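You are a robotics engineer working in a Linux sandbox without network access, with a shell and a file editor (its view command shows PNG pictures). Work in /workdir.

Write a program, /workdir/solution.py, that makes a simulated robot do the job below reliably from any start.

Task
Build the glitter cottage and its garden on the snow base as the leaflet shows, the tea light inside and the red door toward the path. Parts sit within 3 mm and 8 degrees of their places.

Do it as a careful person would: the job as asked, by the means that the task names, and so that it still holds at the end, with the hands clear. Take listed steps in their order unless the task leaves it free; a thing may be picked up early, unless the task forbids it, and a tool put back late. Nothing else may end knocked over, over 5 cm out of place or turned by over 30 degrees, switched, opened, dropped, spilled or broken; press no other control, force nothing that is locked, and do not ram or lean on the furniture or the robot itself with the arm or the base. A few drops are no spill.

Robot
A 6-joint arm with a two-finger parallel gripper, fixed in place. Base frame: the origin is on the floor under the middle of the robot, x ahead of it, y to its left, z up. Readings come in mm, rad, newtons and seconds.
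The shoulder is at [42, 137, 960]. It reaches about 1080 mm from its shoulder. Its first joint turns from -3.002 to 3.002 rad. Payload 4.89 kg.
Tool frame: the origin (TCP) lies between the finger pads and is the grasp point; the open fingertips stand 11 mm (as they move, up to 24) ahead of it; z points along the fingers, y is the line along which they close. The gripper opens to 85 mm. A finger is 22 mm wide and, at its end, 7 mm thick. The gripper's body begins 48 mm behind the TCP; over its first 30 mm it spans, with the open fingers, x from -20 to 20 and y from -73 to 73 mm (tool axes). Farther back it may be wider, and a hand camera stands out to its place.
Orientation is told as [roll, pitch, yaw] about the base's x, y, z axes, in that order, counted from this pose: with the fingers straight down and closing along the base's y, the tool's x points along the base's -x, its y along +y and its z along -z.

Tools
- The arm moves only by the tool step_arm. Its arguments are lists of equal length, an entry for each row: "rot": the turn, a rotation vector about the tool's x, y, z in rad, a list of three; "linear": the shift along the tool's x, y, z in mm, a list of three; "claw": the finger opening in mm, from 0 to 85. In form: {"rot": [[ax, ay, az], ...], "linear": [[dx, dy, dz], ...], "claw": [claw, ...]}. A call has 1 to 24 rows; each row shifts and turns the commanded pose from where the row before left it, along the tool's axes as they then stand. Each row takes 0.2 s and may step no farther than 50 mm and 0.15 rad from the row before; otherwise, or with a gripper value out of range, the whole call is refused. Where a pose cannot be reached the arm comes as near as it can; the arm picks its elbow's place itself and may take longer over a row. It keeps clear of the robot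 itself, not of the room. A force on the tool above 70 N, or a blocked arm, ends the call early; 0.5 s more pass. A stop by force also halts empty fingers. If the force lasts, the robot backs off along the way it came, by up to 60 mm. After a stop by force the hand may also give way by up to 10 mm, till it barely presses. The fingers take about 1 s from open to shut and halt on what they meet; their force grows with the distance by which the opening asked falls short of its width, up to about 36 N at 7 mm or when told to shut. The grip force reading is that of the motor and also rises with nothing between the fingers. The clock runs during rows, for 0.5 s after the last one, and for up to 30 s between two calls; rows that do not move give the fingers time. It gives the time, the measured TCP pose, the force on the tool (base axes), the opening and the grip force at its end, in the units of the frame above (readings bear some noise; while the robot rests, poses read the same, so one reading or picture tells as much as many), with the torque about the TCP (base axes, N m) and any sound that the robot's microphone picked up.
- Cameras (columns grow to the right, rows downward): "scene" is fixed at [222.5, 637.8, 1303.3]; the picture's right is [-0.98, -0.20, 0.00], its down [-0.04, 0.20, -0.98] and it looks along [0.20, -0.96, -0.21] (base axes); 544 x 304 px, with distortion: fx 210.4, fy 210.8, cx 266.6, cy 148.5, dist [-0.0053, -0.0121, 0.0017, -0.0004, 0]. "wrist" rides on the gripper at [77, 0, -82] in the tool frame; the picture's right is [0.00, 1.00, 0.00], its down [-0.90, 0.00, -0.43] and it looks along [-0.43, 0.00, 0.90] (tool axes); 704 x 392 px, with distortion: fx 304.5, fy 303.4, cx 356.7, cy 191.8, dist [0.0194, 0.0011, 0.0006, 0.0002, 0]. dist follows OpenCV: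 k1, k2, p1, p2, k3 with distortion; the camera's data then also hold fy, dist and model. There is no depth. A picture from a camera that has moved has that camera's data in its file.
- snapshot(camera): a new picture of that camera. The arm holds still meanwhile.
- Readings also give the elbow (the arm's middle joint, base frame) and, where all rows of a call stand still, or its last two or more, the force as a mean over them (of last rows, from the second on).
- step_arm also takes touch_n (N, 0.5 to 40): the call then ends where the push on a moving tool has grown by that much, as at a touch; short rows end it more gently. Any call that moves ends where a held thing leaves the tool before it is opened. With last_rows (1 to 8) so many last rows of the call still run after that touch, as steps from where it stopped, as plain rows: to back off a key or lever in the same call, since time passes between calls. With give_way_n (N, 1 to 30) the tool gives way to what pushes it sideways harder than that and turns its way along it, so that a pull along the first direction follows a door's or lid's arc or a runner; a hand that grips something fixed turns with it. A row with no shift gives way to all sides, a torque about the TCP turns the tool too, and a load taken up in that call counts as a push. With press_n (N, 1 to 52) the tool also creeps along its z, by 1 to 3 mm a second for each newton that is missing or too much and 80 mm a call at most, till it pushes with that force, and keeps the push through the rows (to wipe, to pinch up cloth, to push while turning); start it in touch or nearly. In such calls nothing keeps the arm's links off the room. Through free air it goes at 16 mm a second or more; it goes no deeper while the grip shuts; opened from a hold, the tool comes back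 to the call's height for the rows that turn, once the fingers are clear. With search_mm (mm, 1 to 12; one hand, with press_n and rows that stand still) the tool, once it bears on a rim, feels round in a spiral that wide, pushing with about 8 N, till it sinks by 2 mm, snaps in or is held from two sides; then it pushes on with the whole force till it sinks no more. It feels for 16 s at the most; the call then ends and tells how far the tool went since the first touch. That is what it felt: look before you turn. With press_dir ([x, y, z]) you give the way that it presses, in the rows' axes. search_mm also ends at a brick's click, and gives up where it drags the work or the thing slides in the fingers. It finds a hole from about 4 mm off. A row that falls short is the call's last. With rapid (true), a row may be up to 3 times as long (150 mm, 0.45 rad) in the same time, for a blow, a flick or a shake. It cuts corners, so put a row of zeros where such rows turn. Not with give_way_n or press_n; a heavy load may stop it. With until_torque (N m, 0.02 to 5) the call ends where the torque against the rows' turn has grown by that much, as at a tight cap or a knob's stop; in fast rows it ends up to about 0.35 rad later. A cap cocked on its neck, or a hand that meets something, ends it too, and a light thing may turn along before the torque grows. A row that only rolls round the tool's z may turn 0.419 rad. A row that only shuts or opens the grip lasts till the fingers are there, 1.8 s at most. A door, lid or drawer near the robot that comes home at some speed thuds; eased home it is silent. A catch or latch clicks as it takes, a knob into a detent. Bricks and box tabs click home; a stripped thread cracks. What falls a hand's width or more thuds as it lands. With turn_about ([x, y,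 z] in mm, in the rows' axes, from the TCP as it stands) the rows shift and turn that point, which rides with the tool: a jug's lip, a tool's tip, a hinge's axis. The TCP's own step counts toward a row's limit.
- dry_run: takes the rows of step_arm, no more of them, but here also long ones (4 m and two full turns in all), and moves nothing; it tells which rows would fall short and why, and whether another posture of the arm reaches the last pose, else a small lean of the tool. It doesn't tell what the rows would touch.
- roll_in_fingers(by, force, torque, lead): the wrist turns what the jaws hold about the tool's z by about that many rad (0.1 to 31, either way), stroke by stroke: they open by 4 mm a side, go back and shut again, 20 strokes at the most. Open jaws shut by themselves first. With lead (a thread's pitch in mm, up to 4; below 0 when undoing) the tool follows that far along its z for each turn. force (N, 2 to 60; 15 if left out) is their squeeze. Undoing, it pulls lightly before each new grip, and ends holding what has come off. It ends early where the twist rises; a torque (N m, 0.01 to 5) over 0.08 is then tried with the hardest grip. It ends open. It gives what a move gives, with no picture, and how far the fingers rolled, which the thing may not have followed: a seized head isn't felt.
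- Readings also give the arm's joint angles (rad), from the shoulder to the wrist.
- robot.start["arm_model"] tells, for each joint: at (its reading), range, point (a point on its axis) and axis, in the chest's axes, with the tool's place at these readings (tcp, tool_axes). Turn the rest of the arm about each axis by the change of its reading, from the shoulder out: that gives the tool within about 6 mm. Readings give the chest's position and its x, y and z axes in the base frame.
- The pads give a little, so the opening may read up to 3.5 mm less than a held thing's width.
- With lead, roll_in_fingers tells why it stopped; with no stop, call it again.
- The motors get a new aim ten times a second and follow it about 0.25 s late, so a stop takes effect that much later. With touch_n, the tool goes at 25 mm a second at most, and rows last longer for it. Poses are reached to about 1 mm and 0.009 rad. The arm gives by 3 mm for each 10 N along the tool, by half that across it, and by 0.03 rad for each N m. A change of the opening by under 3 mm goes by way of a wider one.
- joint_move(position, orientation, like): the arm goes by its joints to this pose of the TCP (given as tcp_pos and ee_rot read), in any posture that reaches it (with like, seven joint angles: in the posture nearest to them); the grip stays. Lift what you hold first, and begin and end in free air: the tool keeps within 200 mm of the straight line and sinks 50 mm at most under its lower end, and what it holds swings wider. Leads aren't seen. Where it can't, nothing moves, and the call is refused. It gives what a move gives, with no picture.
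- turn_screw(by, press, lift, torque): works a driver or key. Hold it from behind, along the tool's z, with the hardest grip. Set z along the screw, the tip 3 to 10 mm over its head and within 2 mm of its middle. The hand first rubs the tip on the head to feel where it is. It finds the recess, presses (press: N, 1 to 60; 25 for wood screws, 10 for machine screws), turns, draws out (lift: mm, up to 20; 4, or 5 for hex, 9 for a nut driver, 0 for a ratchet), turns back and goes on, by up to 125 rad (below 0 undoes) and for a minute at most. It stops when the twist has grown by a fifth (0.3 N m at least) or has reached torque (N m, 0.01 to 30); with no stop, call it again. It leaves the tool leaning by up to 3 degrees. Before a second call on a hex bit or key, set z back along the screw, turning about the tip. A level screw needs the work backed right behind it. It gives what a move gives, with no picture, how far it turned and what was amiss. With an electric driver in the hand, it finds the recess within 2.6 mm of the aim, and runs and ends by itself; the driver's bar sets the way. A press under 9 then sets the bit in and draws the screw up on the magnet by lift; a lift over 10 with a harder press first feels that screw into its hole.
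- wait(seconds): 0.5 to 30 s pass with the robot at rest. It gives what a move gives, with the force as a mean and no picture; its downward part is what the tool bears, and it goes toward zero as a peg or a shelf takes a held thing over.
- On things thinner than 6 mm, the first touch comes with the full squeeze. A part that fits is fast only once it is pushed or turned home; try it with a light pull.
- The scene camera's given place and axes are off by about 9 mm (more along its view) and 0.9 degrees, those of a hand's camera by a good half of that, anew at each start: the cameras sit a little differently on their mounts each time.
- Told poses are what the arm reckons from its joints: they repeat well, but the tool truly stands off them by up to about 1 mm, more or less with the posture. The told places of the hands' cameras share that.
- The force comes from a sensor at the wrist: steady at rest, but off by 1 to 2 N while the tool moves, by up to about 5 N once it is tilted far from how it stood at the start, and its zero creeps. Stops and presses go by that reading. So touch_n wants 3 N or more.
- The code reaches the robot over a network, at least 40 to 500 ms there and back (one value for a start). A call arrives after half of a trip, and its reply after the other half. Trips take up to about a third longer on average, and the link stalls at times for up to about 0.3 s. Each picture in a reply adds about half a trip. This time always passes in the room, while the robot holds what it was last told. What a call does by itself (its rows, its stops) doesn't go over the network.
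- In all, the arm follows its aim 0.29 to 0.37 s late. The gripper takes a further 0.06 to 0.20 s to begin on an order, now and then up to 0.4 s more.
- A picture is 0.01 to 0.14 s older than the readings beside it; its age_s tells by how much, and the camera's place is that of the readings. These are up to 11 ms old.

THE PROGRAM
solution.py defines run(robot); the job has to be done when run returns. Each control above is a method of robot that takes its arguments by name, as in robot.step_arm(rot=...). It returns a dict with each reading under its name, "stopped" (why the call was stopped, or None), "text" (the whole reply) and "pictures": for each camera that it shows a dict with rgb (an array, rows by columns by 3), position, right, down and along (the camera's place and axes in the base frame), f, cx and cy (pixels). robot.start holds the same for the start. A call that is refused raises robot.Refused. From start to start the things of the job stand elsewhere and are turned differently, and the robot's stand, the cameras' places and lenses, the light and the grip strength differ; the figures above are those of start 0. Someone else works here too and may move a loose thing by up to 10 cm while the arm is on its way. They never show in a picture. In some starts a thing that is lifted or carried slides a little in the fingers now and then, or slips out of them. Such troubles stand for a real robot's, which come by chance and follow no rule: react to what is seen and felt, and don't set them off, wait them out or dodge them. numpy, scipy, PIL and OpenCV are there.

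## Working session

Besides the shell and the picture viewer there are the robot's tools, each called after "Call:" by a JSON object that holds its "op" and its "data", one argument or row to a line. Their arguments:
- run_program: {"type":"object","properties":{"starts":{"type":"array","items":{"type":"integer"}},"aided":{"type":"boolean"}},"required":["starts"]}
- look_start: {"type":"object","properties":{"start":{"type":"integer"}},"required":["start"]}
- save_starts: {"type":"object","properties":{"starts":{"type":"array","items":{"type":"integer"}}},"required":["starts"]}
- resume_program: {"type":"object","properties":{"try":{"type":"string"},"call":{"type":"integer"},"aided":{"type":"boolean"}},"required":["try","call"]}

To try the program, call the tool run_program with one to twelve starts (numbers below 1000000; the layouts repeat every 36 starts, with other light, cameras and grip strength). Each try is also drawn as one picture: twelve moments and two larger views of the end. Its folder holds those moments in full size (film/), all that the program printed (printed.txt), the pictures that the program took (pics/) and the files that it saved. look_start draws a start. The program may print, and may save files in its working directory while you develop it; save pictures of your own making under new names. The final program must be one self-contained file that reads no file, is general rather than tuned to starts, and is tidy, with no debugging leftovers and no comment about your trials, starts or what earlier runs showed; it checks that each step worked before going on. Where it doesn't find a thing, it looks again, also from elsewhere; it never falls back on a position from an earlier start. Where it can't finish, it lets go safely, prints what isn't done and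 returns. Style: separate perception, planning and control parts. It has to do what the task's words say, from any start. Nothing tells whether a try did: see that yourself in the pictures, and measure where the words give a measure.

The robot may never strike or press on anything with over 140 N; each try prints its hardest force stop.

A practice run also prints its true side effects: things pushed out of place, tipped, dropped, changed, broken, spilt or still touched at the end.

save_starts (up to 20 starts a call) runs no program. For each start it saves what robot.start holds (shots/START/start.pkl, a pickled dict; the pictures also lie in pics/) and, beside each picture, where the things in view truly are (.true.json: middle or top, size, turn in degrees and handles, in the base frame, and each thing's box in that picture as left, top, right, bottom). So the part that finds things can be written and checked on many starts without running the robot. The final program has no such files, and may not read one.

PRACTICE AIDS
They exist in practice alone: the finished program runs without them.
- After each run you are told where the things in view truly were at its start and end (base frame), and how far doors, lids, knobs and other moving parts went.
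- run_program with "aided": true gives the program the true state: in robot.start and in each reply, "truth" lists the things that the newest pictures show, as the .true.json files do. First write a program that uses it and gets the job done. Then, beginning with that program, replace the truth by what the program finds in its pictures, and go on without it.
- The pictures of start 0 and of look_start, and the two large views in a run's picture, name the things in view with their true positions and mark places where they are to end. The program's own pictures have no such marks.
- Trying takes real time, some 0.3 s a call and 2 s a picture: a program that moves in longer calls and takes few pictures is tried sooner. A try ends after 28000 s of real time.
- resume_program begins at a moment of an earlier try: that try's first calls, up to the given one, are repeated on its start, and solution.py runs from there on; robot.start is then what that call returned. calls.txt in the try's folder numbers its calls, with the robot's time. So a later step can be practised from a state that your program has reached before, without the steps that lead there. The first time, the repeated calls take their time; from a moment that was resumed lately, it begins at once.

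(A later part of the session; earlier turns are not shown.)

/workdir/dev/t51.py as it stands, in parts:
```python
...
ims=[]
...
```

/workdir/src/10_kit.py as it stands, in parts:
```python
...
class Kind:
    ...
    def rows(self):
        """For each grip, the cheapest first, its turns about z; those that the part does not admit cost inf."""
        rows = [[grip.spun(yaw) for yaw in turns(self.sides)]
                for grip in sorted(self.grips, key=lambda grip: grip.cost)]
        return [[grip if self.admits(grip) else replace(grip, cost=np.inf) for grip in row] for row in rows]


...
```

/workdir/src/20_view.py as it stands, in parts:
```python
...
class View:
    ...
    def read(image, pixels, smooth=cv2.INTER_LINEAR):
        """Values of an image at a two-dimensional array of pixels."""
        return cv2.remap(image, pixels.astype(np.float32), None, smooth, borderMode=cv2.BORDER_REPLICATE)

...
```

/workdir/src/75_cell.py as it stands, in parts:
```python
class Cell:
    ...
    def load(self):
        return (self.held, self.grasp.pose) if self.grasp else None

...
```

View /workdir/view/a.png

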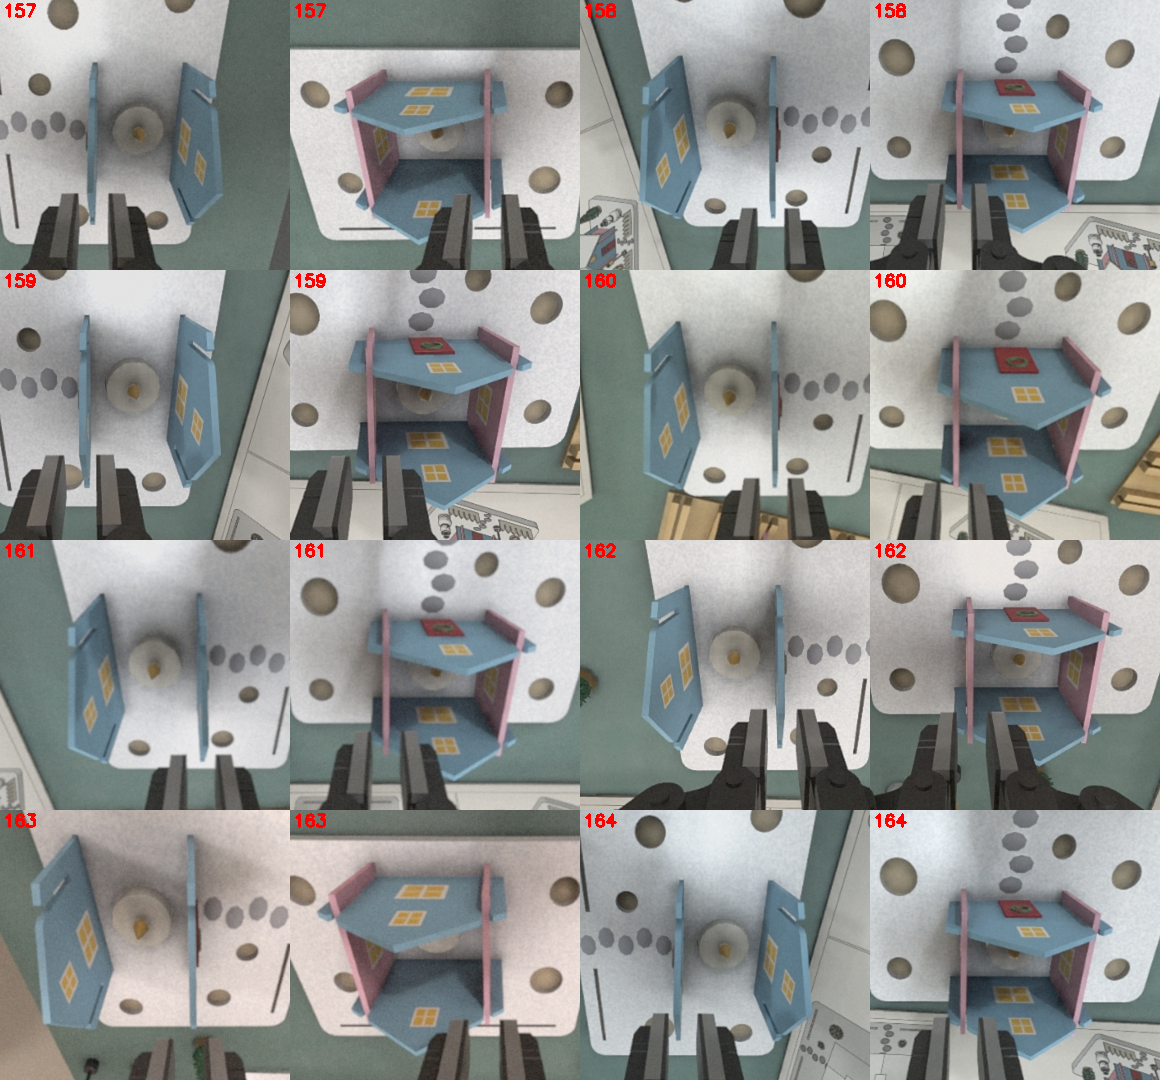

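Call:
{"op": "run_program", "data": {
  "starts": [165,166,167,168,169,170,171,172]
}}

```text
start 165: the program ran to its end; ended at 927 s after 474 calls; force stops 0; side effects: none; picture: runs/035_start165/film.png
truly, at the start (base frame, mm): snow base middle [812.0, 22.0, 757.0], turned -92.0 degrees; door gable middle [822.0, 262.0, 805.0], turned -100.0 degrees; window gable middle [869.0, 254.0, 805.0], turned -100.0 degrees; side wall middle [739.0, 278.0, 784.0], turned -100.0 degrees; picket fence middle [652.0, 294.0, 773.0], turned -100.0 degrees; side wall middle [782.0, 270.0, 784.0], turned -100.0 degrees; picket fence middle [695.0, 286.0, 773.0], turned -100.0 degrees; snowy roof middle [824.0, -164.0, 785.0], turned -167.0 degrees; battery tea light middle [656.0, -76.0, 767.0], turned 93.0 degrees; green brush tree middle [684.0, 42.0, 783.0], turned 27.0 degrees; green brush tree middle [688.0, -202.0, 783.0], turned -112.0 degrees; cream brush tree middle [660.0, 154.0, 783.0], turned 154.0 degrees; toy snowman middle [630.0, -209.0, 777.0], turned -92.0 degrees; toy lantern post middle [705.0, -145.0, 782.0], turned -100.0 degrees
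truly, at the end (base frame, mm): snow base middle [812.0, 22.0, 757.0], turned -92.0 degrees; door gable middle [808.0, 22.0, 804.0], turned -92.0 degrees; side wall middle [840.0, 56.0, 793.0], turned -2.0 degrees; picket fence middle [745.0, 82.0, 772.0], turned -92.0 degrees; side wall middle [838.0, -14.0, 793.0], turned -1.0 degrees; picket fence middle [742.0, -34.0, 772.0], turned 89.0 degrees; snowy roof middle [840.0, 21.0, 847.0], turned -91.0 degrees; green brush tree middle [864.0, 105.0, 790.0], turned -65.0 degrees; green brush tree middle [860.0, -65.0, 790.0], turned -44.0 degrees; cream brush tree middle [792.0, 98.0, 790.0], turned 72.0 degrees; toy snowman middle [790.0, -58.0, 784.0], turned -94.0 degrees; toy lantern post middle [773.0, 53.0, 789.0], turned -91.0 degrees; cottage leaflet middle [1009.0, 40.0, 883.0], turned -90.0 degrees; slotted drying rack middle [760.0, 274.0, 758.0], turned -100.0 degrees

start 166: the program ran to its end; ended at 901 s after 476 calls; force stops 0; side effects: none; picture: runs/035_start166/film.png
truly, at the start (base frame, mm): snow base middle [577.0, -562.0, 757.0], turned -124.0 degrees; door gable middle [780.0, -446.0, 805.0], turned -142.0 degrees; window gable middle [809.0, -484.0, 805.0], turned -142.0 degrees; side wall middle [728.0, -380.0, 784.0], turned -142.0 degrees; picket fence middle [673.0, -310.0, 773.0], turned -142.0 degrees; side wall middle [755.0, -414.0, 784.0], turned -142.0 degrees; picket fence middle [700.0, -344.0, 773.0], turned -142.0 degrees; snowy roof middle [441.0, -791.0, 785.0], turned 136.0 degrees; battery tea light middle [303.0, -780.0, 767.0], turned -146.0 degrees; green brush tree middle [408.0, -537.0, 783.0], turned -69.0 degrees; green brush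 tree middle [264.0, -707.0, 783.0], turned -154.0 degrees; cream brush tree middle [542.0, -759.0, 783.0], turned 135.0 degrees; toy snowman middle [413.0, -885.0, 777.0], turned -82.0 degrees; toy lantern post middle [377.0, -652.0, 782.0], turned -148.0 degrees; slotted drying rack middle [741.0, -396.0, 758.0], turned -142.0 degrees
truly, at the end (base frame, mm): snow base middle [578.0, -561.0, 757.0], turned -124.0 degrees; door gable middle [575.0, -560.0, 804.0], turned -124.0 degrees; side wall middle [620.0, -548.0, 793.0], turned -34.0 degrees; picket fence middle [489.0, -572.0, 772.0], turned -124.0 degrees; side wall middle [581.0, -607.0, 793.0], turned -34.0 degrees; picket fence middle [554.0, -475.0, 772.0], turned -124.0 degrees; snowy roof middle [601.0, -577.0, 847.0], turned -124.0 degrees; green brush tree middle [667.0, -519.0, 790.0], turned -134.0 degrees; green brush tree middle [573.0, -660.0, 790.0], turned 33.0 degrees; cream brush tree middle [602.0, -486.0, 790.0], turned 92.0 degrees; toy snowman middle [516.0, -617.0, 784.0], turned -121.0 degrees; toy lantern post middle [562.0, -514.0, 789.0], turned -121.0 degrees; cottage leaflet middle [742.0, -755.0, 883.0], turned -135.0 degrees

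start 167: the program ran to its end; ended at 872 s after 437 calls; force stops 0; side effects: none; picture: runs/035_start167/film.png
truly, at the start (base frame, mm): snow base middle [694.0, -155.0, 757.0], turned -94.0 degrees; door gable middle [735.0, 84.0, 805.0], turned -92.0 degrees; window gable middle [782.0, 83.0, 805.0], turned -92.0 degrees; side wall middle [650.0, 86.0, 784.0], turned -92.0 degrees; picket fence middle [561.0, 89.0, 773.0], turned -92.0 degrees; side wall middle [694.0, 85.0, 784.0], turned -92.0 degrees; picket fence middle [605.0, 87.0, 773.0], turned -92.0 degrees; snowy roof middle [667.0, -407.0, 785.0], turned -105.0 degrees; battery tea light middle [767.0, -369.0, 767.0], turned 66.0 degrees; green brush tree middle [692.0, -7.0, 783.0], turned -178.0 degrees; green brush tree middle [572.0, -344.0, 783.0], turned 68.0 degrees; cream brush tree middle [541.0, -123.0, 783.0], turned 62.0 degrees; toy snowman middle [665.0, -523.0, 777.0], turned 12.0 degrees; toy lantern post middle [535.0, -293.0, 782.0], turned -71.0 degrees; slotted drying rack middle [671.0, 86.0, 758.0], turned -92.0 degrees
truly, at the end (base frame, mm): snow base middle [694.0, -155.0, 757.0], turned -94.0 degrees; door gable middle [691.0, -155.0, 804.0], turned -94.0 degrees; side wall middle [725.0, -122.0, 793.0], turned -4.0 degrees; picket fence middle [622.0, -208.0, 772.0], turned 86.0 degrees; side wall middle [720.0, -192.0, 793.0], turned -4.0 degrees; picket fence middle [630.0, -92.0, 772.0], turned -94.0 degrees; snowy roof middle [722.0, -157.0, 847.0], turned 86.0 degrees; green brush tree middle [749.0, -73.0, 790.0], turned 88.0 degrees; green brush tree middle [739.0, -244.0, 790.0], turned 44.0 degrees; cream brush tree middle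 [677.0, -79.0, 790.0], turned 18.0 degrees; toy snowman middle [669.0, -234.0, 784.0], turned -94.0 degrees; toy lantern post middle [656.0, -122.0, 789.0], turned -45.0 degrees; cottage leaflet middle [909.0, -160.0, 883.0], turned -90.0 degrees; slotted drying rack middle [671.0, 86.0, 758.0], turned -92.0 degrees

start 168: the program ran to its end; ended at 993 s after 485 calls; force stops 0; side effects: none; picture: runs/035_start168/film.png
truly, at the start (base frame, mm): snow base middle [892.0, 112.0, 757.0], turned 115.0 degrees; door gable middle [981.0, 329.0, 805.0], turned -91.0 degrees; window gable middle [1029.0, 329.0, 805.0], turned -91.0 degrees; side wall middle [897.0, 330.0, 784.0], turned -91.0 degrees; picket fence middle [808.0, 331.0, 773.0], turned -91.0 degrees; side wall middle [941.0, 330.0, 784.0], turned -91.0 degrees; picket fence middle [852.0, 331.0, 773.0], turned -91.0 degrees; snowy roof middle [1011.0, -213.0, 785.0], turned 33.0 degrees; battery tea light middle [931.0, -87.0, 767.0], turned -130.0 degrees; green brush tree middle [833.0, -204.0, 783.0], turned 86.0 degrees; green brush tree middle [799.0, -265.0, 783.0], turned -149.0 degrees; cream brush tree middle [881.0, -220.0, 783.0], turned -56.0 degrees; toy snowman middle [794.0, -66.0, 777.0], turned -57.0 degrees; toy lantern post middle [813.0, -139.0, 782.0], turned -78.0 degrees
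truly, at the end (base frame, mm): snow base middle [870.0, 124.0, 757.0], turned 115.0 degrees; window gable middle [818.0, 99.0, 804.0], turned 115.0 degrees; side wall middle [861.0, 80.0, 793.0], turned -155.0 degrees; picket fence middle [957.0, 101.0, 772.0], turned 116.0 degrees; side wall middle [831.0, 143.0, 793.0], turned -155.0 degrees; picket fence middle [907.0, 205.0, 772.0], turned 115.0 degrees; snowy roof middle [845.0, 112.0, 847.0], turned 115.0 degrees; green brush tree middle [862.0, 26.0, 790.0], turned -109.0 degrees; green brush tree middle [789.0, 179.0, 790.0], turned -104.0 degrees; cream brush tree middle [923.0, 65.0, 790.0], turned 140.0 degrees; toy snowman middle [854.0, 205.0, 784.0], turned 116.0 degrees; toy lantern post middle [920.0, 114.0, 789.0], turned -153.0 degrees; cottage leaflet middle [1159.0, 90.0, 883.0], turned -90.0 degrees; slotted drying rack middle [917.0, 330.0, 758.0], turned -91.0 degrees

start 169: the program ran to its end; ended at 1322 s after 649 calls; force stops 0; side effects: none; picture: runs/035_start169/film.png
truly, at the start (base frame, mm): snow base middle [382.0, -749.0, 757.0], turned -135.0 degrees; door gable middle [551.0, -609.0, 805.0], turned -141.0 degrees; window gable middle [581.0, -647.0, 805.0], turned -141.0 degrees; side wall middle [499.0, -543.0, 784.0], turned -141.0 degrees; picket fence middle [443.0, -473.0, 773.0], turned -141.0 degrees; side wall middle [526.0, -577.0, 784.0], turned -141.0 degrees; picket fence middle [471.0, -508.0, 773.0], turned -141.0 degrees; snowy roof middle [183.0, -905.0, 785.0], turned 150.0 degrees; battery tea light middle [200.0, -762.0, 767.0], turned 118.0 degrees; green brush tree middle [269.0, -642.0, 783.0], turned -138.0 degrees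; green brush tree middle [83.0, -817.0, 783.0], turned -89.0 degrees; cream brush tree middle [38.0, -917.0, 783.0], turned -23.0 degrees; toy snowman middle [90.0, -948.0, 777.0], turned 78.0 degrees; toy lantern post middle [139.0, -792.0, 782.0], turned -147.0 degrees; slotted drying rack middle [512.0, -560.0, 758.0], turned -141.0 degrees
truly, at the end (base frame, mm): snow base middle [382.0, -749.0, 757.0], turned -135.0 degrees; door gable middle [380.0, -748.0, 804.0], turned -135.0 degrees; side wall middle [427.0, -745.0, 793.0], turned -45.0 degrees; picket fence middle [375.0, -660.0, 772.0], turned 45.0 degrees; side wall middle [377.0, -794.0, 793.0], turned -45.0 degrees; picket fence middle [293.0, -742.0, 772.0], turned -135.0 degrees; snowy roof middle [402.0, -769.0, 847.0], turned -135.0 degrees; green brush tree middle [478.0, -724.0, 790.0], turned 157.0 degrees; green brush tree middle [358.0, -845.0, 790.0], turned -63.0 degrees; cream brush tree middle [420.0, -681.0, 790.0], turned 141.0 degrees; toy snowman middle [311.0, -792.0, 784.0], turned -138.0 degrees; toy lantern post middle [375.0, -700.0, 789.0], turned -112.0 degrees; cottage leaflet middle [530.0, -897.0, 883.0], turned -135.0 degrees; slotted drying rack middle [512.0, -560.0, 758.0], turned -142.0 degrees

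start 170: the program ran to its end; ended at 797 s after 468 calls; force stops 0; side effects: none; picture: runs/035_start170/film.png
truly, at the start (base frame, mm): snow base middle [762.0, 24.0, 757.0], turned -89.0 degrees; door gable middle [821.0, 294.0, 805.0], turned -75.0 degrees; window gable middle [867.0, 307.0, 805.0], turned -75.0 degrees; side wall middle [739.0, 272.0, 784.0], turned -75.0 degrees; picket fence middle [653.0, 249.0, 773.0], turned -75.0 degrees; side wall middle [781.0, 284.0, 784.0], turned -75.0 degrees; picket fence middle [695.0, 261.0, 773.0], turned -75.0 degrees; snowy roof middle [824.0, -256.0, 785.0], turned 21.0 degrees; battery tea light middle [834.0, -130.0, 767.0], turned 14.0 degrees; green brush tree middle [622.0, 81.0, 783.0], turned 69.0 degrees; green brush tree middle [701.0, -132.0, 783.0], turned -34.0 degrees; cream brush tree middle [634.0, -137.0, 783.0], turned -135.0 degrees; toy snowman middle [711.0, -189.0, 777.0], turned -170.0 degrees; toy lantern post middle [676.0, -235.0, 782.0], turned -114.0 degrees; slotted drying rack middle [759.0, 278.0, 758.0], turned -75.0 degrees
truly, at the end (base frame, mm): snow base middle [763.0, 26.0, 757.0], turned -88.0 degrees; door gable middle [760.0, 25.0, 804.0], turned -88.0 degrees; side wall middle [790.0, 61.0, 793.0], turned -178.0 degrees; picket fence middle [693.0, 81.0, 772.0], turned 92.0 degrees; side wall middle [792.0, -9.0, 793.0], turned 2.0 degrees; picket fence middle [697.0, -34.0, 772.0], turned 92.0 degrees; snowy roof middle [792.0, 26.0, 847.0], turned 92.0 degrees; green brush tree middle [811.0, 113.0, 790.0], turned -29.0 degrees; green brush tree middle [817.0, -58.0, 790.0], turned -72.0 degrees; cream brush tree middle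 [739.0, 100.0, 790.0], turned 178.0 degrees; toy snowman middle [746.0, -55.0, 784.0], turned -90.0 degrees; toy lantern post middle [722.0, 55.0, 789.0], turned -62.0 degrees; cottage leaflet middle [1009.0, 40.0, 883.0], turned -90.0 degrees; slotted drying rack middle [759.0, 278.0, 758.0], turned -75.0 degrees

start 171: the program ran to its end; ended at 746 s after 405 calls; force stops 0; side effects: none; picture: runs/035_start171/film.png
truly, at the start (base frame, mm): snow base middle [801.0, -40.0, 757.0], turned -95.0 degrees; door gable middle [805.0, 208.0, 805.0], turned -89.0 degrees; window gable middle [853.0, 209.0, 805.0], turned -89.0 degrees; side wall middle [720.0, 206.0, 784.0], turned -89.0 degrees; picket fence middle [631.0, 205.0, 773.0], turned -89.0 degrees; side wall middle [764.0, 207.0, 784.0], turned -89.0 degrees; picket fence middle [675.0, 205.0, 773.0], turned -89.0 degrees; snowy roof middle [756.0, -242.0, 785.0], turned -71.0 degrees; battery tea light middle [669.0, -83.0, 767.0], turned -38.0 degrees; green brush tree middle [660.0, -342.0, 783.0], turned 96.0 degrees; green brush tree middle [714.0, -366.0, 783.0], turned -103.0 degrees; cream brush tree middle [663.0, 28.0, 783.0], turned 27.0 degrees; toy snowman middle [693.0, 119.0, 777.0], turned 167.0 degrees; toy lantern post middle [632.0, -183.0, 782.0], turned -73.0 degrees; slotted drying rack middle [741.0, 207.0, 758.0], turned -89.0 degrees
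truly, at the end (base frame, mm): snow base middle [801.0, -40.0, 757.0], turned -95.0 degrees; door gable middle [798.0, -39.0, 804.0], turned -95.0 degrees; window gable middle [859.0, -44.0, 804.0], turned -95.0 degrees; side wall middle [831.0, -7.0, 793.0], turned -5.0 degrees; picket fence middle [728.0, -92.0, 772.0], turned -95.0 degrees; side wall middle [826.0, -76.0, 793.0], turned -4.0 degrees; picket fence middle [738.0, 24.0, 772.0], turned -95.0 degrees; snowy roof middle [828.0, -42.0, 847.0], turned 85.0 degrees; green brush tree middle [858.0, 41.0, 790.0], turned 83.0 degrees; green brush tree middle [844.0, -128.0, 790.0], turned 42.0 degrees; cream brush tree middle [785.0, 37.0, 790.0], turned -48.0 degrees; toy snowman middle [774.0, -118.0, 784.0], turned -92.0 degrees; toy lantern post middle [764.0, -7.0, 789.0], turned -57.0 degrees; slotted drying rack middle [743.0, 207.0, 758.0], turned -89.0 degrees; cottage leaflet middle [1009.0, -10.0, 883.0], turned -90.0 degrees

start 172: the program ran to its end; ended at 1292 s after 627 calls; force stops 0; side effects: none; picture: runs/035_start172/film.png
truly, at the start (base frame, mm): snow base middle [908.0, 47.0, 757.0], turned -90.0 degrees; door gable middle [926.0, 276.0, 805.0], turned -100.0 degrees; window gable middle [973.0, 268.0, 805.0], turned -100.0 degrees; side wall middle [842.0, 291.0, 784.0], turned -100.0 degrees; picket fence middle [755.0, 306.0, 773.0], turned -100.0 degrees; side wall middle [886.0, 283.0, 784.0], turned -100.0 degrees; picket fence middle [798.0, 299.0, 773.0], turned -100.0 degrees; snowy roof middle [946.0, -243.0, 785.0], turned -89.0 degrees; battery tea light middle [827.0, -307.0, 767.0], turned -53.0 degrees; green brush tree middle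 [774.0, 34.0, 783.0], turned 169.0 degrees; green brush tree middle [949.0, -113.0, 783.0], turned 104.0 degrees; cream brush tree middle [776.0, -73.0, 783.0], turned -150.0 degrees; toy snowman middle [890.0, -106.0, 777.0], turned -99.0 degrees; toy lantern post middle [733.0, -232.0, 782.0], turned -102.0 degrees
truly, at the end (base frame, mm): snow base middle [894.0, 58.0, 757.0], turned -90.0 degrees; door gable middle [891.0, 57.0, 804.0], turned -90.0 degrees; side wall middle [922.0, 93.0, 793.0], turned 1.0 degrees; picket fence middle [825.0, 115.0, 772.0], turned 91.0 degrees; side wall middle [922.0, 23.0, 793.0], turned 0.0 degrees; picket fence middle [826.0, 0.0, 772.0], turned -89.0 degrees; snowy roof middle [922.0, 58.0, 847.0], turned 90.0 degrees; green brush tree middle [943.0, 143.0, 790.0], turned 79.0 degrees; green brush tree middle [944.0, -27.0, 790.0], turned -155.0 degrees; cream brush tree middle [871.0, 133.0, 790.0], turned 151.0 degrees; toy snowman middle [875.0, -23.0, 784.0], turned -90.0 degrees; toy lantern post middle [853.0, 87.0, 789.0], turned -31.0 degrees; cottage leaflet middle [1109.0, 40.0, 883.0], turned -90.0 degrees
```

```bash
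cd /workdir && ls dev && cmp solution.py dev/final_034.py && echo same && ls runs | grep -E '^03[45]' && for d in runs/035_start*; do echo $d; cat $d/printed.txt | head -20; done
```

```text
b0.log
b1.log
ba0.py
brief.py
build.sh
calls.py
chk.py
col0.py
common.py
e.py
ed.py
eg.py
events.py
exp_scene.py
exp_survey.py
falls0.pkl
falls1.pkl
fin.py
fin2.py
final_034.py
fine.py
fine2.py
g0.log
g1.log
gen.py
gids.txt
h1.log
hov1.pkl
hov7.pkl
lay.py
leaf.py
lib0.py
lib1.py
meas.py
meas2.py
nose.py
noses.pkl
nt.sh
ortho.py
phys.py
pics.py
poses.pkl
r0.log
r0.pkl
r1.log
r1.pkl
reach.py
rec.py
rec_more.py
replay.py
restate.py
rs.py
scenes.pkl
scn.py
shapefit.py
sheet.py
sim.py
snap.py
src_017
src_018
src_019
src_020
src_022
src_033
src_draft1
st.py
t1.py
t10.py
t11.py
t12.py
t13.py
t2.py
t20.py
t21.py
t22.py
t23.py
t24.py
t3.py
t30.py
t31.py
t32.py
t33.py
t34.py
t35.py
t36.py
t37.py
t38.py
t4.py
t40.py
t41.py
t42.py
t43.py
t44.py
t45.py
t46.py
t47.py
t48.py
t49.py
t5.py
t50.py
t51.py
t52.py
t53.py
t54.py
t55.py
t56.py
t57.py
t58.py
t59.py
t6.py
t60.py
t61.py
t62.py
t63.py
t64.py
t65.py
t66.py
t67.py
t68.py
t69.py
t7.py
t70.py
t71.py
t72.py
t73.py
t74.py
t75.py
t76.py
t77.py
t78.py
t79.py
t8.py
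t80.py
t81.py
t82.py
t83.py
t84.py
t85.py
t86.py
t87.py
t88.py
t89.py
t9.py
t90.py
t91.py
t92.py
tk.py
wrap.py
wrapl.py
x0.log
x1.log
same
034_start157
034_start158
034_start159
034_start160
034_start161
034_start162
034_start163
034_start164
035_start165
035_start166
035_start167
035_start168
035_start169
035_start170
035_start171
035_start172
runs/035_start165
runs/035_start166
runs/035_start167
runs/035_start168
runs/035_start169
runs/035_start170
runs/035_start171
runs/035_start172
```

```bash
cd /workdir/dev && cat fin2.py && cat fin.py && cat chk.py && ls ../runs/035_start165 && ls ../runs/035_start165/pics | head
```

```text
import sys,glob,cv2,json,numpy as np
ims=[]
for arg in sys.argv[1:]:
    run,x,y,a=arg.split(','); a=np.radians(float(a)); house=np.array([float(x),float(y)])+28*np.array([-np.sin(a),np.cos(a)])
    fs=sorted(glob.glob(f'/workdir/runs/{run}/pics/*_wrist.png'),key=lambda f:int(f.split('/')[-1].split('_')[0])); rows=[]
    for f in fs:
        j=json.load(open(f[:-3]+'json')); p,r,d,l=(np.array(j[k]) for k in('position','right','down','along'))
        tcp=p-77*(-.9*d-.43*l)+82*(-.43*d+.9*l); q=np.r_[house,790]-p
        rows.append((f,tcp,(j['cx']+j['f']*(q@r)/(q@l),j['cy']+j['f']*(q@d)/(q@l))))
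    def loc(t): return np.array([[np.cos(a),np.sin(a)],[-np.sin(a),np.cos(a)]])@(t[:2]-house)
    roof=[i for i,(f,t,_) in enumerate(rows) if i>40 and np.abs(loc(t)).max()<18 and 885<t[2]<915][0]
    walls=[i for i,(f,t,_) in enumerate(rows[:roof]) if abs(abs(loc(t)[0])-35)<6 and abs(loc(t)[1])<25 and t[2]<905]
    door=[i for i,(f,t,_) in enumerate(rows[:roof]) if abs(loc(t)[1]+30)<5 and abs(loc(t)[0])<25 and t[2]<920]
    for i in (door[-1],walls[-1]):
        f,t,(u,v)=rows[i]; u=int(np.clip(u,145,559)); v=int(np.clip(v,135,257))
        im=cv2.imread(f)[v-135:v+135,u-145:u+145].copy(); im=np.clip(255*(im/np.percentile(im,97)*.85)**.7,0,255).astype('u1'); cv2.putText(im,run[-3:],(3,16),0,.55,(0,0,255),2); ims.append(im)
while len(ims)%4: ims.append(ims[0]*0)
cv2.imwrite('/workdir/view/a.png',np.vstack([np.hstack(ims[i:i+4]) for i in range(0,len(ims),4)]))
import sys,glob,cv2,numpy as np
rows=[]
for run in sys.argv[1:]:
    fs=sorted(glob.glob(f'/workdir/runs/{run}/pics/*_wrist.png'),key=lambda f:int(f.split('/')[-1].split('_')[0])); ims=[]
    # the last picture that shows the amber flame between blue gables is found by hand; here: the three closing views
    for f in fs[-3:]:
        im=cv2.imread(f)[60:330,210:500].copy(); im=np.clip(im*(200/np.percentile(im,97)),0,255).astype('u1'); cv2.putText(im,run[-3:],(3,16),0,.55,(0,0,255),2); ims.append(im)
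    rows.append(np.hstack(ims))
while len(rows)%2: rows.append(rows[0]*0)
cv2.imwrite('/workdir/view/a.png',np.vstack([np.hstack(rows[i:i+2]) for i in range(0,len(rows),2)]))
import sys,numpy as np
SE=dict(D=[(0,-3,804,0,360)],G=[(0,58,804,0,180)],W=[(-35,28,793,90,180),(35,28,793,90,180)],F=[(-58,-68,772,0,180),(58,-68,772,0,180)],R=[(0,28,847,0,180)],
 T=[(-85,50,790,0,0),(85,50,790,0,0)],C=[(-75,-22,790,0,0)],S=[(80,-20,784,0,360)],L=[(-30,-40,789,0,0)])
for line in sys.stdin:
    if not line.strip(): continue
    s,*items=line.split(';'); v=[(i.split()[0],list(map(float,i.split()[1:]))) for i in items]
    bx,by,_,ba=v[0][1]; a=np.radians(ba); R=np.array([[np.cos(a),np.sin(a)],[-np.sin(a),np.cos(a)]]); ds=[];an=[]
    for n,(x,y,z,t) in v[1:]:
        p=np.r_[R@[x-bx,y-by],z]; q=min(SE[n],key=lambda q:np.linalg.norm(p-q[:3])); ds.append((round(np.linalg.norm(p-q[:3]),1),n))
        if q[4]: an.append((abs((t-ba-q[3]+q[4]/2)%q[4]-q[4]/2),n))
    print(s,len(ds),'parts; worst mm',max(ds),'worst deg',max(an))
calls.txt
film
film.png
pics
printed.txt
solution.py
000_scene.json
000_scene.png
000_wrist.json
000_wrist.png
002_wrist.json
002_wrist.png
004_wrist.json
004_wrist.png
007_wrist.json
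007_wrist.png
```

```bash
cd /workdir/dev && python fin2.py 035_start165,812,22,-92 035_start166,578,-561,-124 035_start167,694,-155,-94 035_start168,870,124,115 035_start169,382,-749,-135 035_start170,763,26,-88 035_start171,801,-40,-95 035_start172,894,58,-90 && echo ok && cp ../view/a.png ../view/door035.png; ls -la ../runs/035_start165 ../runs/035_start165/film; head -5 ../runs/035_start165/calls.txt; tail -3 ../runs/035_start165/calls.txt
```

```text
ok
../runs/035_start165:
total 1240
drwxr-xr-x   4 agent agent    4096 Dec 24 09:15 .
drwxr-xr-x 177 agent agent    4096 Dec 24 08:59 ..
-rw-r--r--   1 agent agent    9802 Jan  1  1970 calls.txt
drwxr-xr-x   2 agent agent    4096 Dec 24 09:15 film
-rw-r--r--   1 agent agent 1066574 Jan  1  1970 film.png
drwxr-xr-x   2 agent agent   12288 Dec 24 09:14 pics
-rw-r--r--   1 agent agent       0 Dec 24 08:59 printed.txt
-rw-r--r--   1 agent agent  161440 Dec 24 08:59 solution.py

../runs/035_start165/film:
total 1724
drwxr-xr-x 2 agent agent   4096 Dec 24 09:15 .
drwxr-xr-x 4 agent agent   4096 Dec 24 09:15 ..
-rw-r--r-- 1 agent agent 156141 Jan  1  1970 00_0s.png
-rw-r--r-- 1 agent agent 145536 Jan  1  1970 01_47s.png
-rw-r--r-- 1 agent agent 145301 Jan  1  1970 02_88s.png
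-rw-r--r-- 1 agent agent 139295 Jan  1  1970 03_130s.png
-rw-r--r-- 1 agent agent 141192 Jan  1  1970 04_171s.png
-rw-r--r-- 1 agent agent 136740 Jan  1  1970 05_236s.png
-rw-r--r-- 1 agent agent 137486 Jan  1  1970 06_291s.png
-rw-r--r-- 1 agent agent 145399 Jan  1  1970 07_405s.png
-rw-r--r-- 1 agent agent 141281 Jan  1  1970 08_501s.png
-rw-r--r-- 1 agent agent 140208 Jan  1  1970 09_690s.png
-rw-r--r-- 1 agent agent 137006 Jan  1  1970 10_811s.png
-rw-r--r-- 1 agent agent 162580 Jan  1  1970 11_927s.png
1 2.1 s step_arm
2 2.2 s snapshot
3 4.8 s step_arm
4 4.9 s snapshot
5 6.6 s step_arm
472 916.2 s snapshot
473 924.5 s step_arm
474 927.0 s step_arm
```

View /workdir/view/door035.png

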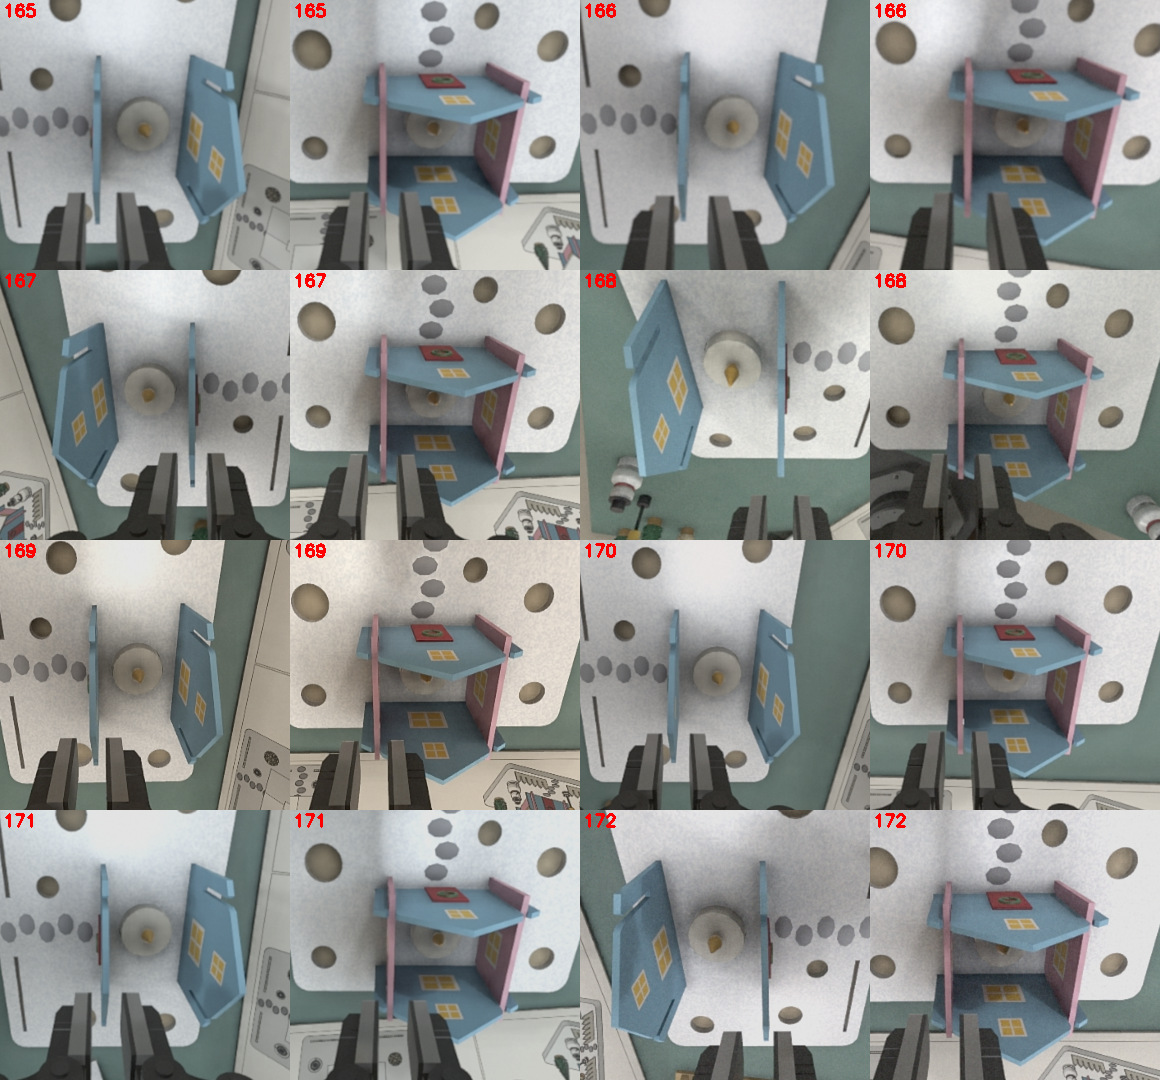

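```bash
cd /workdir/dev && python fin.py 035_start165 035_start166 035_start167 035_start168 035_start169 035_start170 035_start171 035_start172 && cp ../view/a.png ../view/end035.png && cat > /tmp/surv.py <<'E'
import glob,json,numpy as np,sys
for d in sorted(glob.glob('/workdir/runs/03[45]_start*')):
    fs=sorted(glob.glob(d+'/pics/*_wrist.json'),key=lambda f:int(f.split('/')[-1].split('_')[0]))
    idx=[int(f.split('/')[-1].split('_')[0]) for f in fs]
    z=[json.load(open(f))['position'][2] for f in fs]
    far=[i for i,zz in zip(idx,z) if zz>1100]
    last=open(d+'/calls.txt').read().strip().split('\n')[-1]
    print(d.split('/')[-1],len(fs),last,far)
E
python /tmp/surv.py; cat ../runs/035_start165/pics/002_wrist.json
```

```text
034_start157 148 487 1034.4 s step_arm [0, 2, 5, 7, 28, 30, 33, 35, 397, 399, 402, 404, 431, 433, 435, 437]
034_start158 123 460 975.7 s step_arm [0, 2, 5, 7, 28, 31, 33, 36]
034_start159 141 500 1120.9 s step_arm [0, 2, 5, 7, 28, 31, 33, 36, 204, 207, 209, 211]
034_start160 127 433 933.6 s step_arm [0, 2, 5, 7, 28, 31, 33, 36]
034_start161 147 540 1120.9 s step_arm [0, 2, 4, 7, 27, 30, 32, 35, 38, 40, 43, 45, 64, 66, 69, 71, 88, 91, 93, 95]
034_start162 131 474 975.6 s step_arm [0, 2, 4, 7, 29, 32, 34, 37]
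034_start163 170 610 1268.6 s step_arm [2, 5, 7, 28, 31, 33, 36, 252, 254, 257, 259, 426, 428, 430, 432, 500, 503, 505, 507, 624, 626, 628, 630]
034_start164 146 480 1067.9 s step_arm [2, 5, 7, 29, 32, 34, 37, 380, 382, 384, 386, 400, 402, 405, 407]
035_start165 142 474 927.0 s step_arm [0, 2, 4, 7, 27, 30, 32, 35, 217, 219, 221, 224, 246, 249, 251, 253]
035_start166 128 476 900.9 s step_arm [2, 5, 7, 29, 32, 34, 37]
035_start167 131 437 871.6 s step_arm [0, 2, 4, 7, 29, 32, 34, 37]
035_start168 134 485 993.1 s step_arm [0, 2, 5, 7, 30, 33, 35, 38]
035_start169 194 649 1321.6 s step_arm [0, 2, 5, 7, 28, 31, 33, 36, 197, 199, 201, 203, 227, 229, 231, 234, 284, 286, 289, 291, 355, 357, 359, 361, 506, 508, 510, 512, 651, 653, 655, 657]
035_start170 121 468 796.6 s step_arm [0, 2, 4, 7, 29, 31, 34, 37]
035_start171 124 405 746.2 s step_arm [0, 2, 4, 7, 29, 32, 34, 37, 401, 403, 405, 407]
035_start172 158 627 1291.9 s step_arm [0, 2, 5, 7, 29, 32, 34, 37]
{"position": [360.5, 225.5, 1303.9], "right": [-0.0639, 0.9979, 0.0011], "down": [0.7647, 0.0483, 0.6426], "along": [0.6412, 0.0419, -0.7662], "f": 304.5, "cx": 356.7, "cy": 191.8, "fy": 303.4, "dist": [0.0194, 0.0011, 0.0006, 0.0002, 0], "model": "radial", "age_s": 0.02}
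```

View /workdir/view/end035.png

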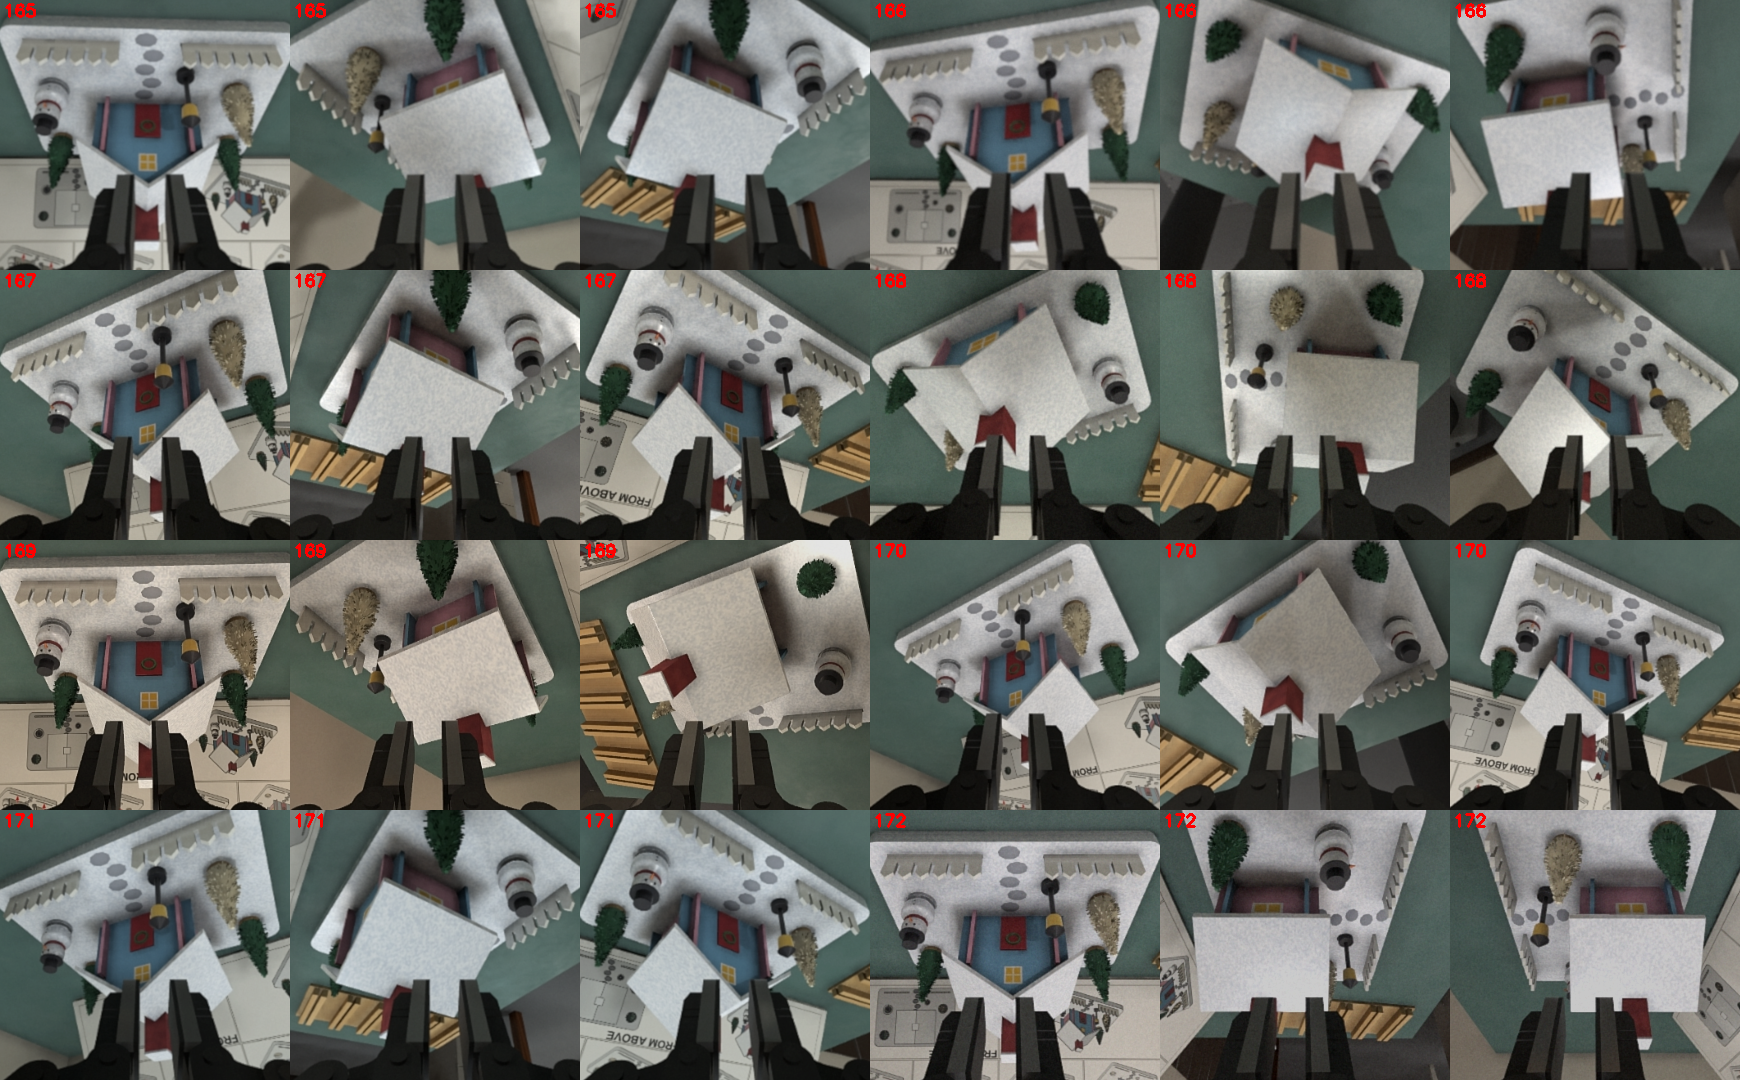

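```bash
cd /workdir/dev && cat > /tmp/pre.py <<'E'
import glob,json,numpy as np,sys,cv2
out=sys.argv[1]; rows=[]
for arg in sys.argv[2:]:
    run,k=arg.split(','); k=int(k)
    d='/workdir/runs/'+run
    fs=sorted(glob.glob(d+'/pics/*_wrist.png'),key=lambda f:int(f.split('/')[-1].split('_')[0]))
    idx=[int(f.split('/')[-1].split('_')[0]) for f in fs]
    i=idx.index(k); ims=[]
    for j in list(range(i-4,i))+[i+4]:
        im=cv2.imread(fs[j])[40:392,120:590]; im=np.clip(255*(im/np.percentile(im,97)*.85)**.8,0,255).astype('u1')
        im=cv2.resize(im,(376,282),interpolation=cv2.INTER_AREA)
        cv2.putText(im,f'{run[-3:]} #{idx[j]}',(3,16),0,.55,(0,0,255),2); ims.append(im)
    rows.append(np.hstack(ims))
cv2.imwrite('/workdir/view/'+out,np.vstack(rows))
E
python /tmp/pre.py p1.png 034_start157,397 034_start157,431 034_start159,204 034_start161,38 034_start161,64 && python /tmp/pre.py p2.png 034_start161,88 034_start163,252 034_start163,426 034_start163,500 034_start163,624 && python /tmp/pre.py p3.png 034_start164,380 034_start164,400 035_start165,217 035_start165,246 035_start171,401 && python /tmp/pre.py p4.png 035_start169,197 035_start169,227 035_start169,284 035_start169,355 035_start169,506 035_start169,651 && echo ok
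```

```text
ok
```

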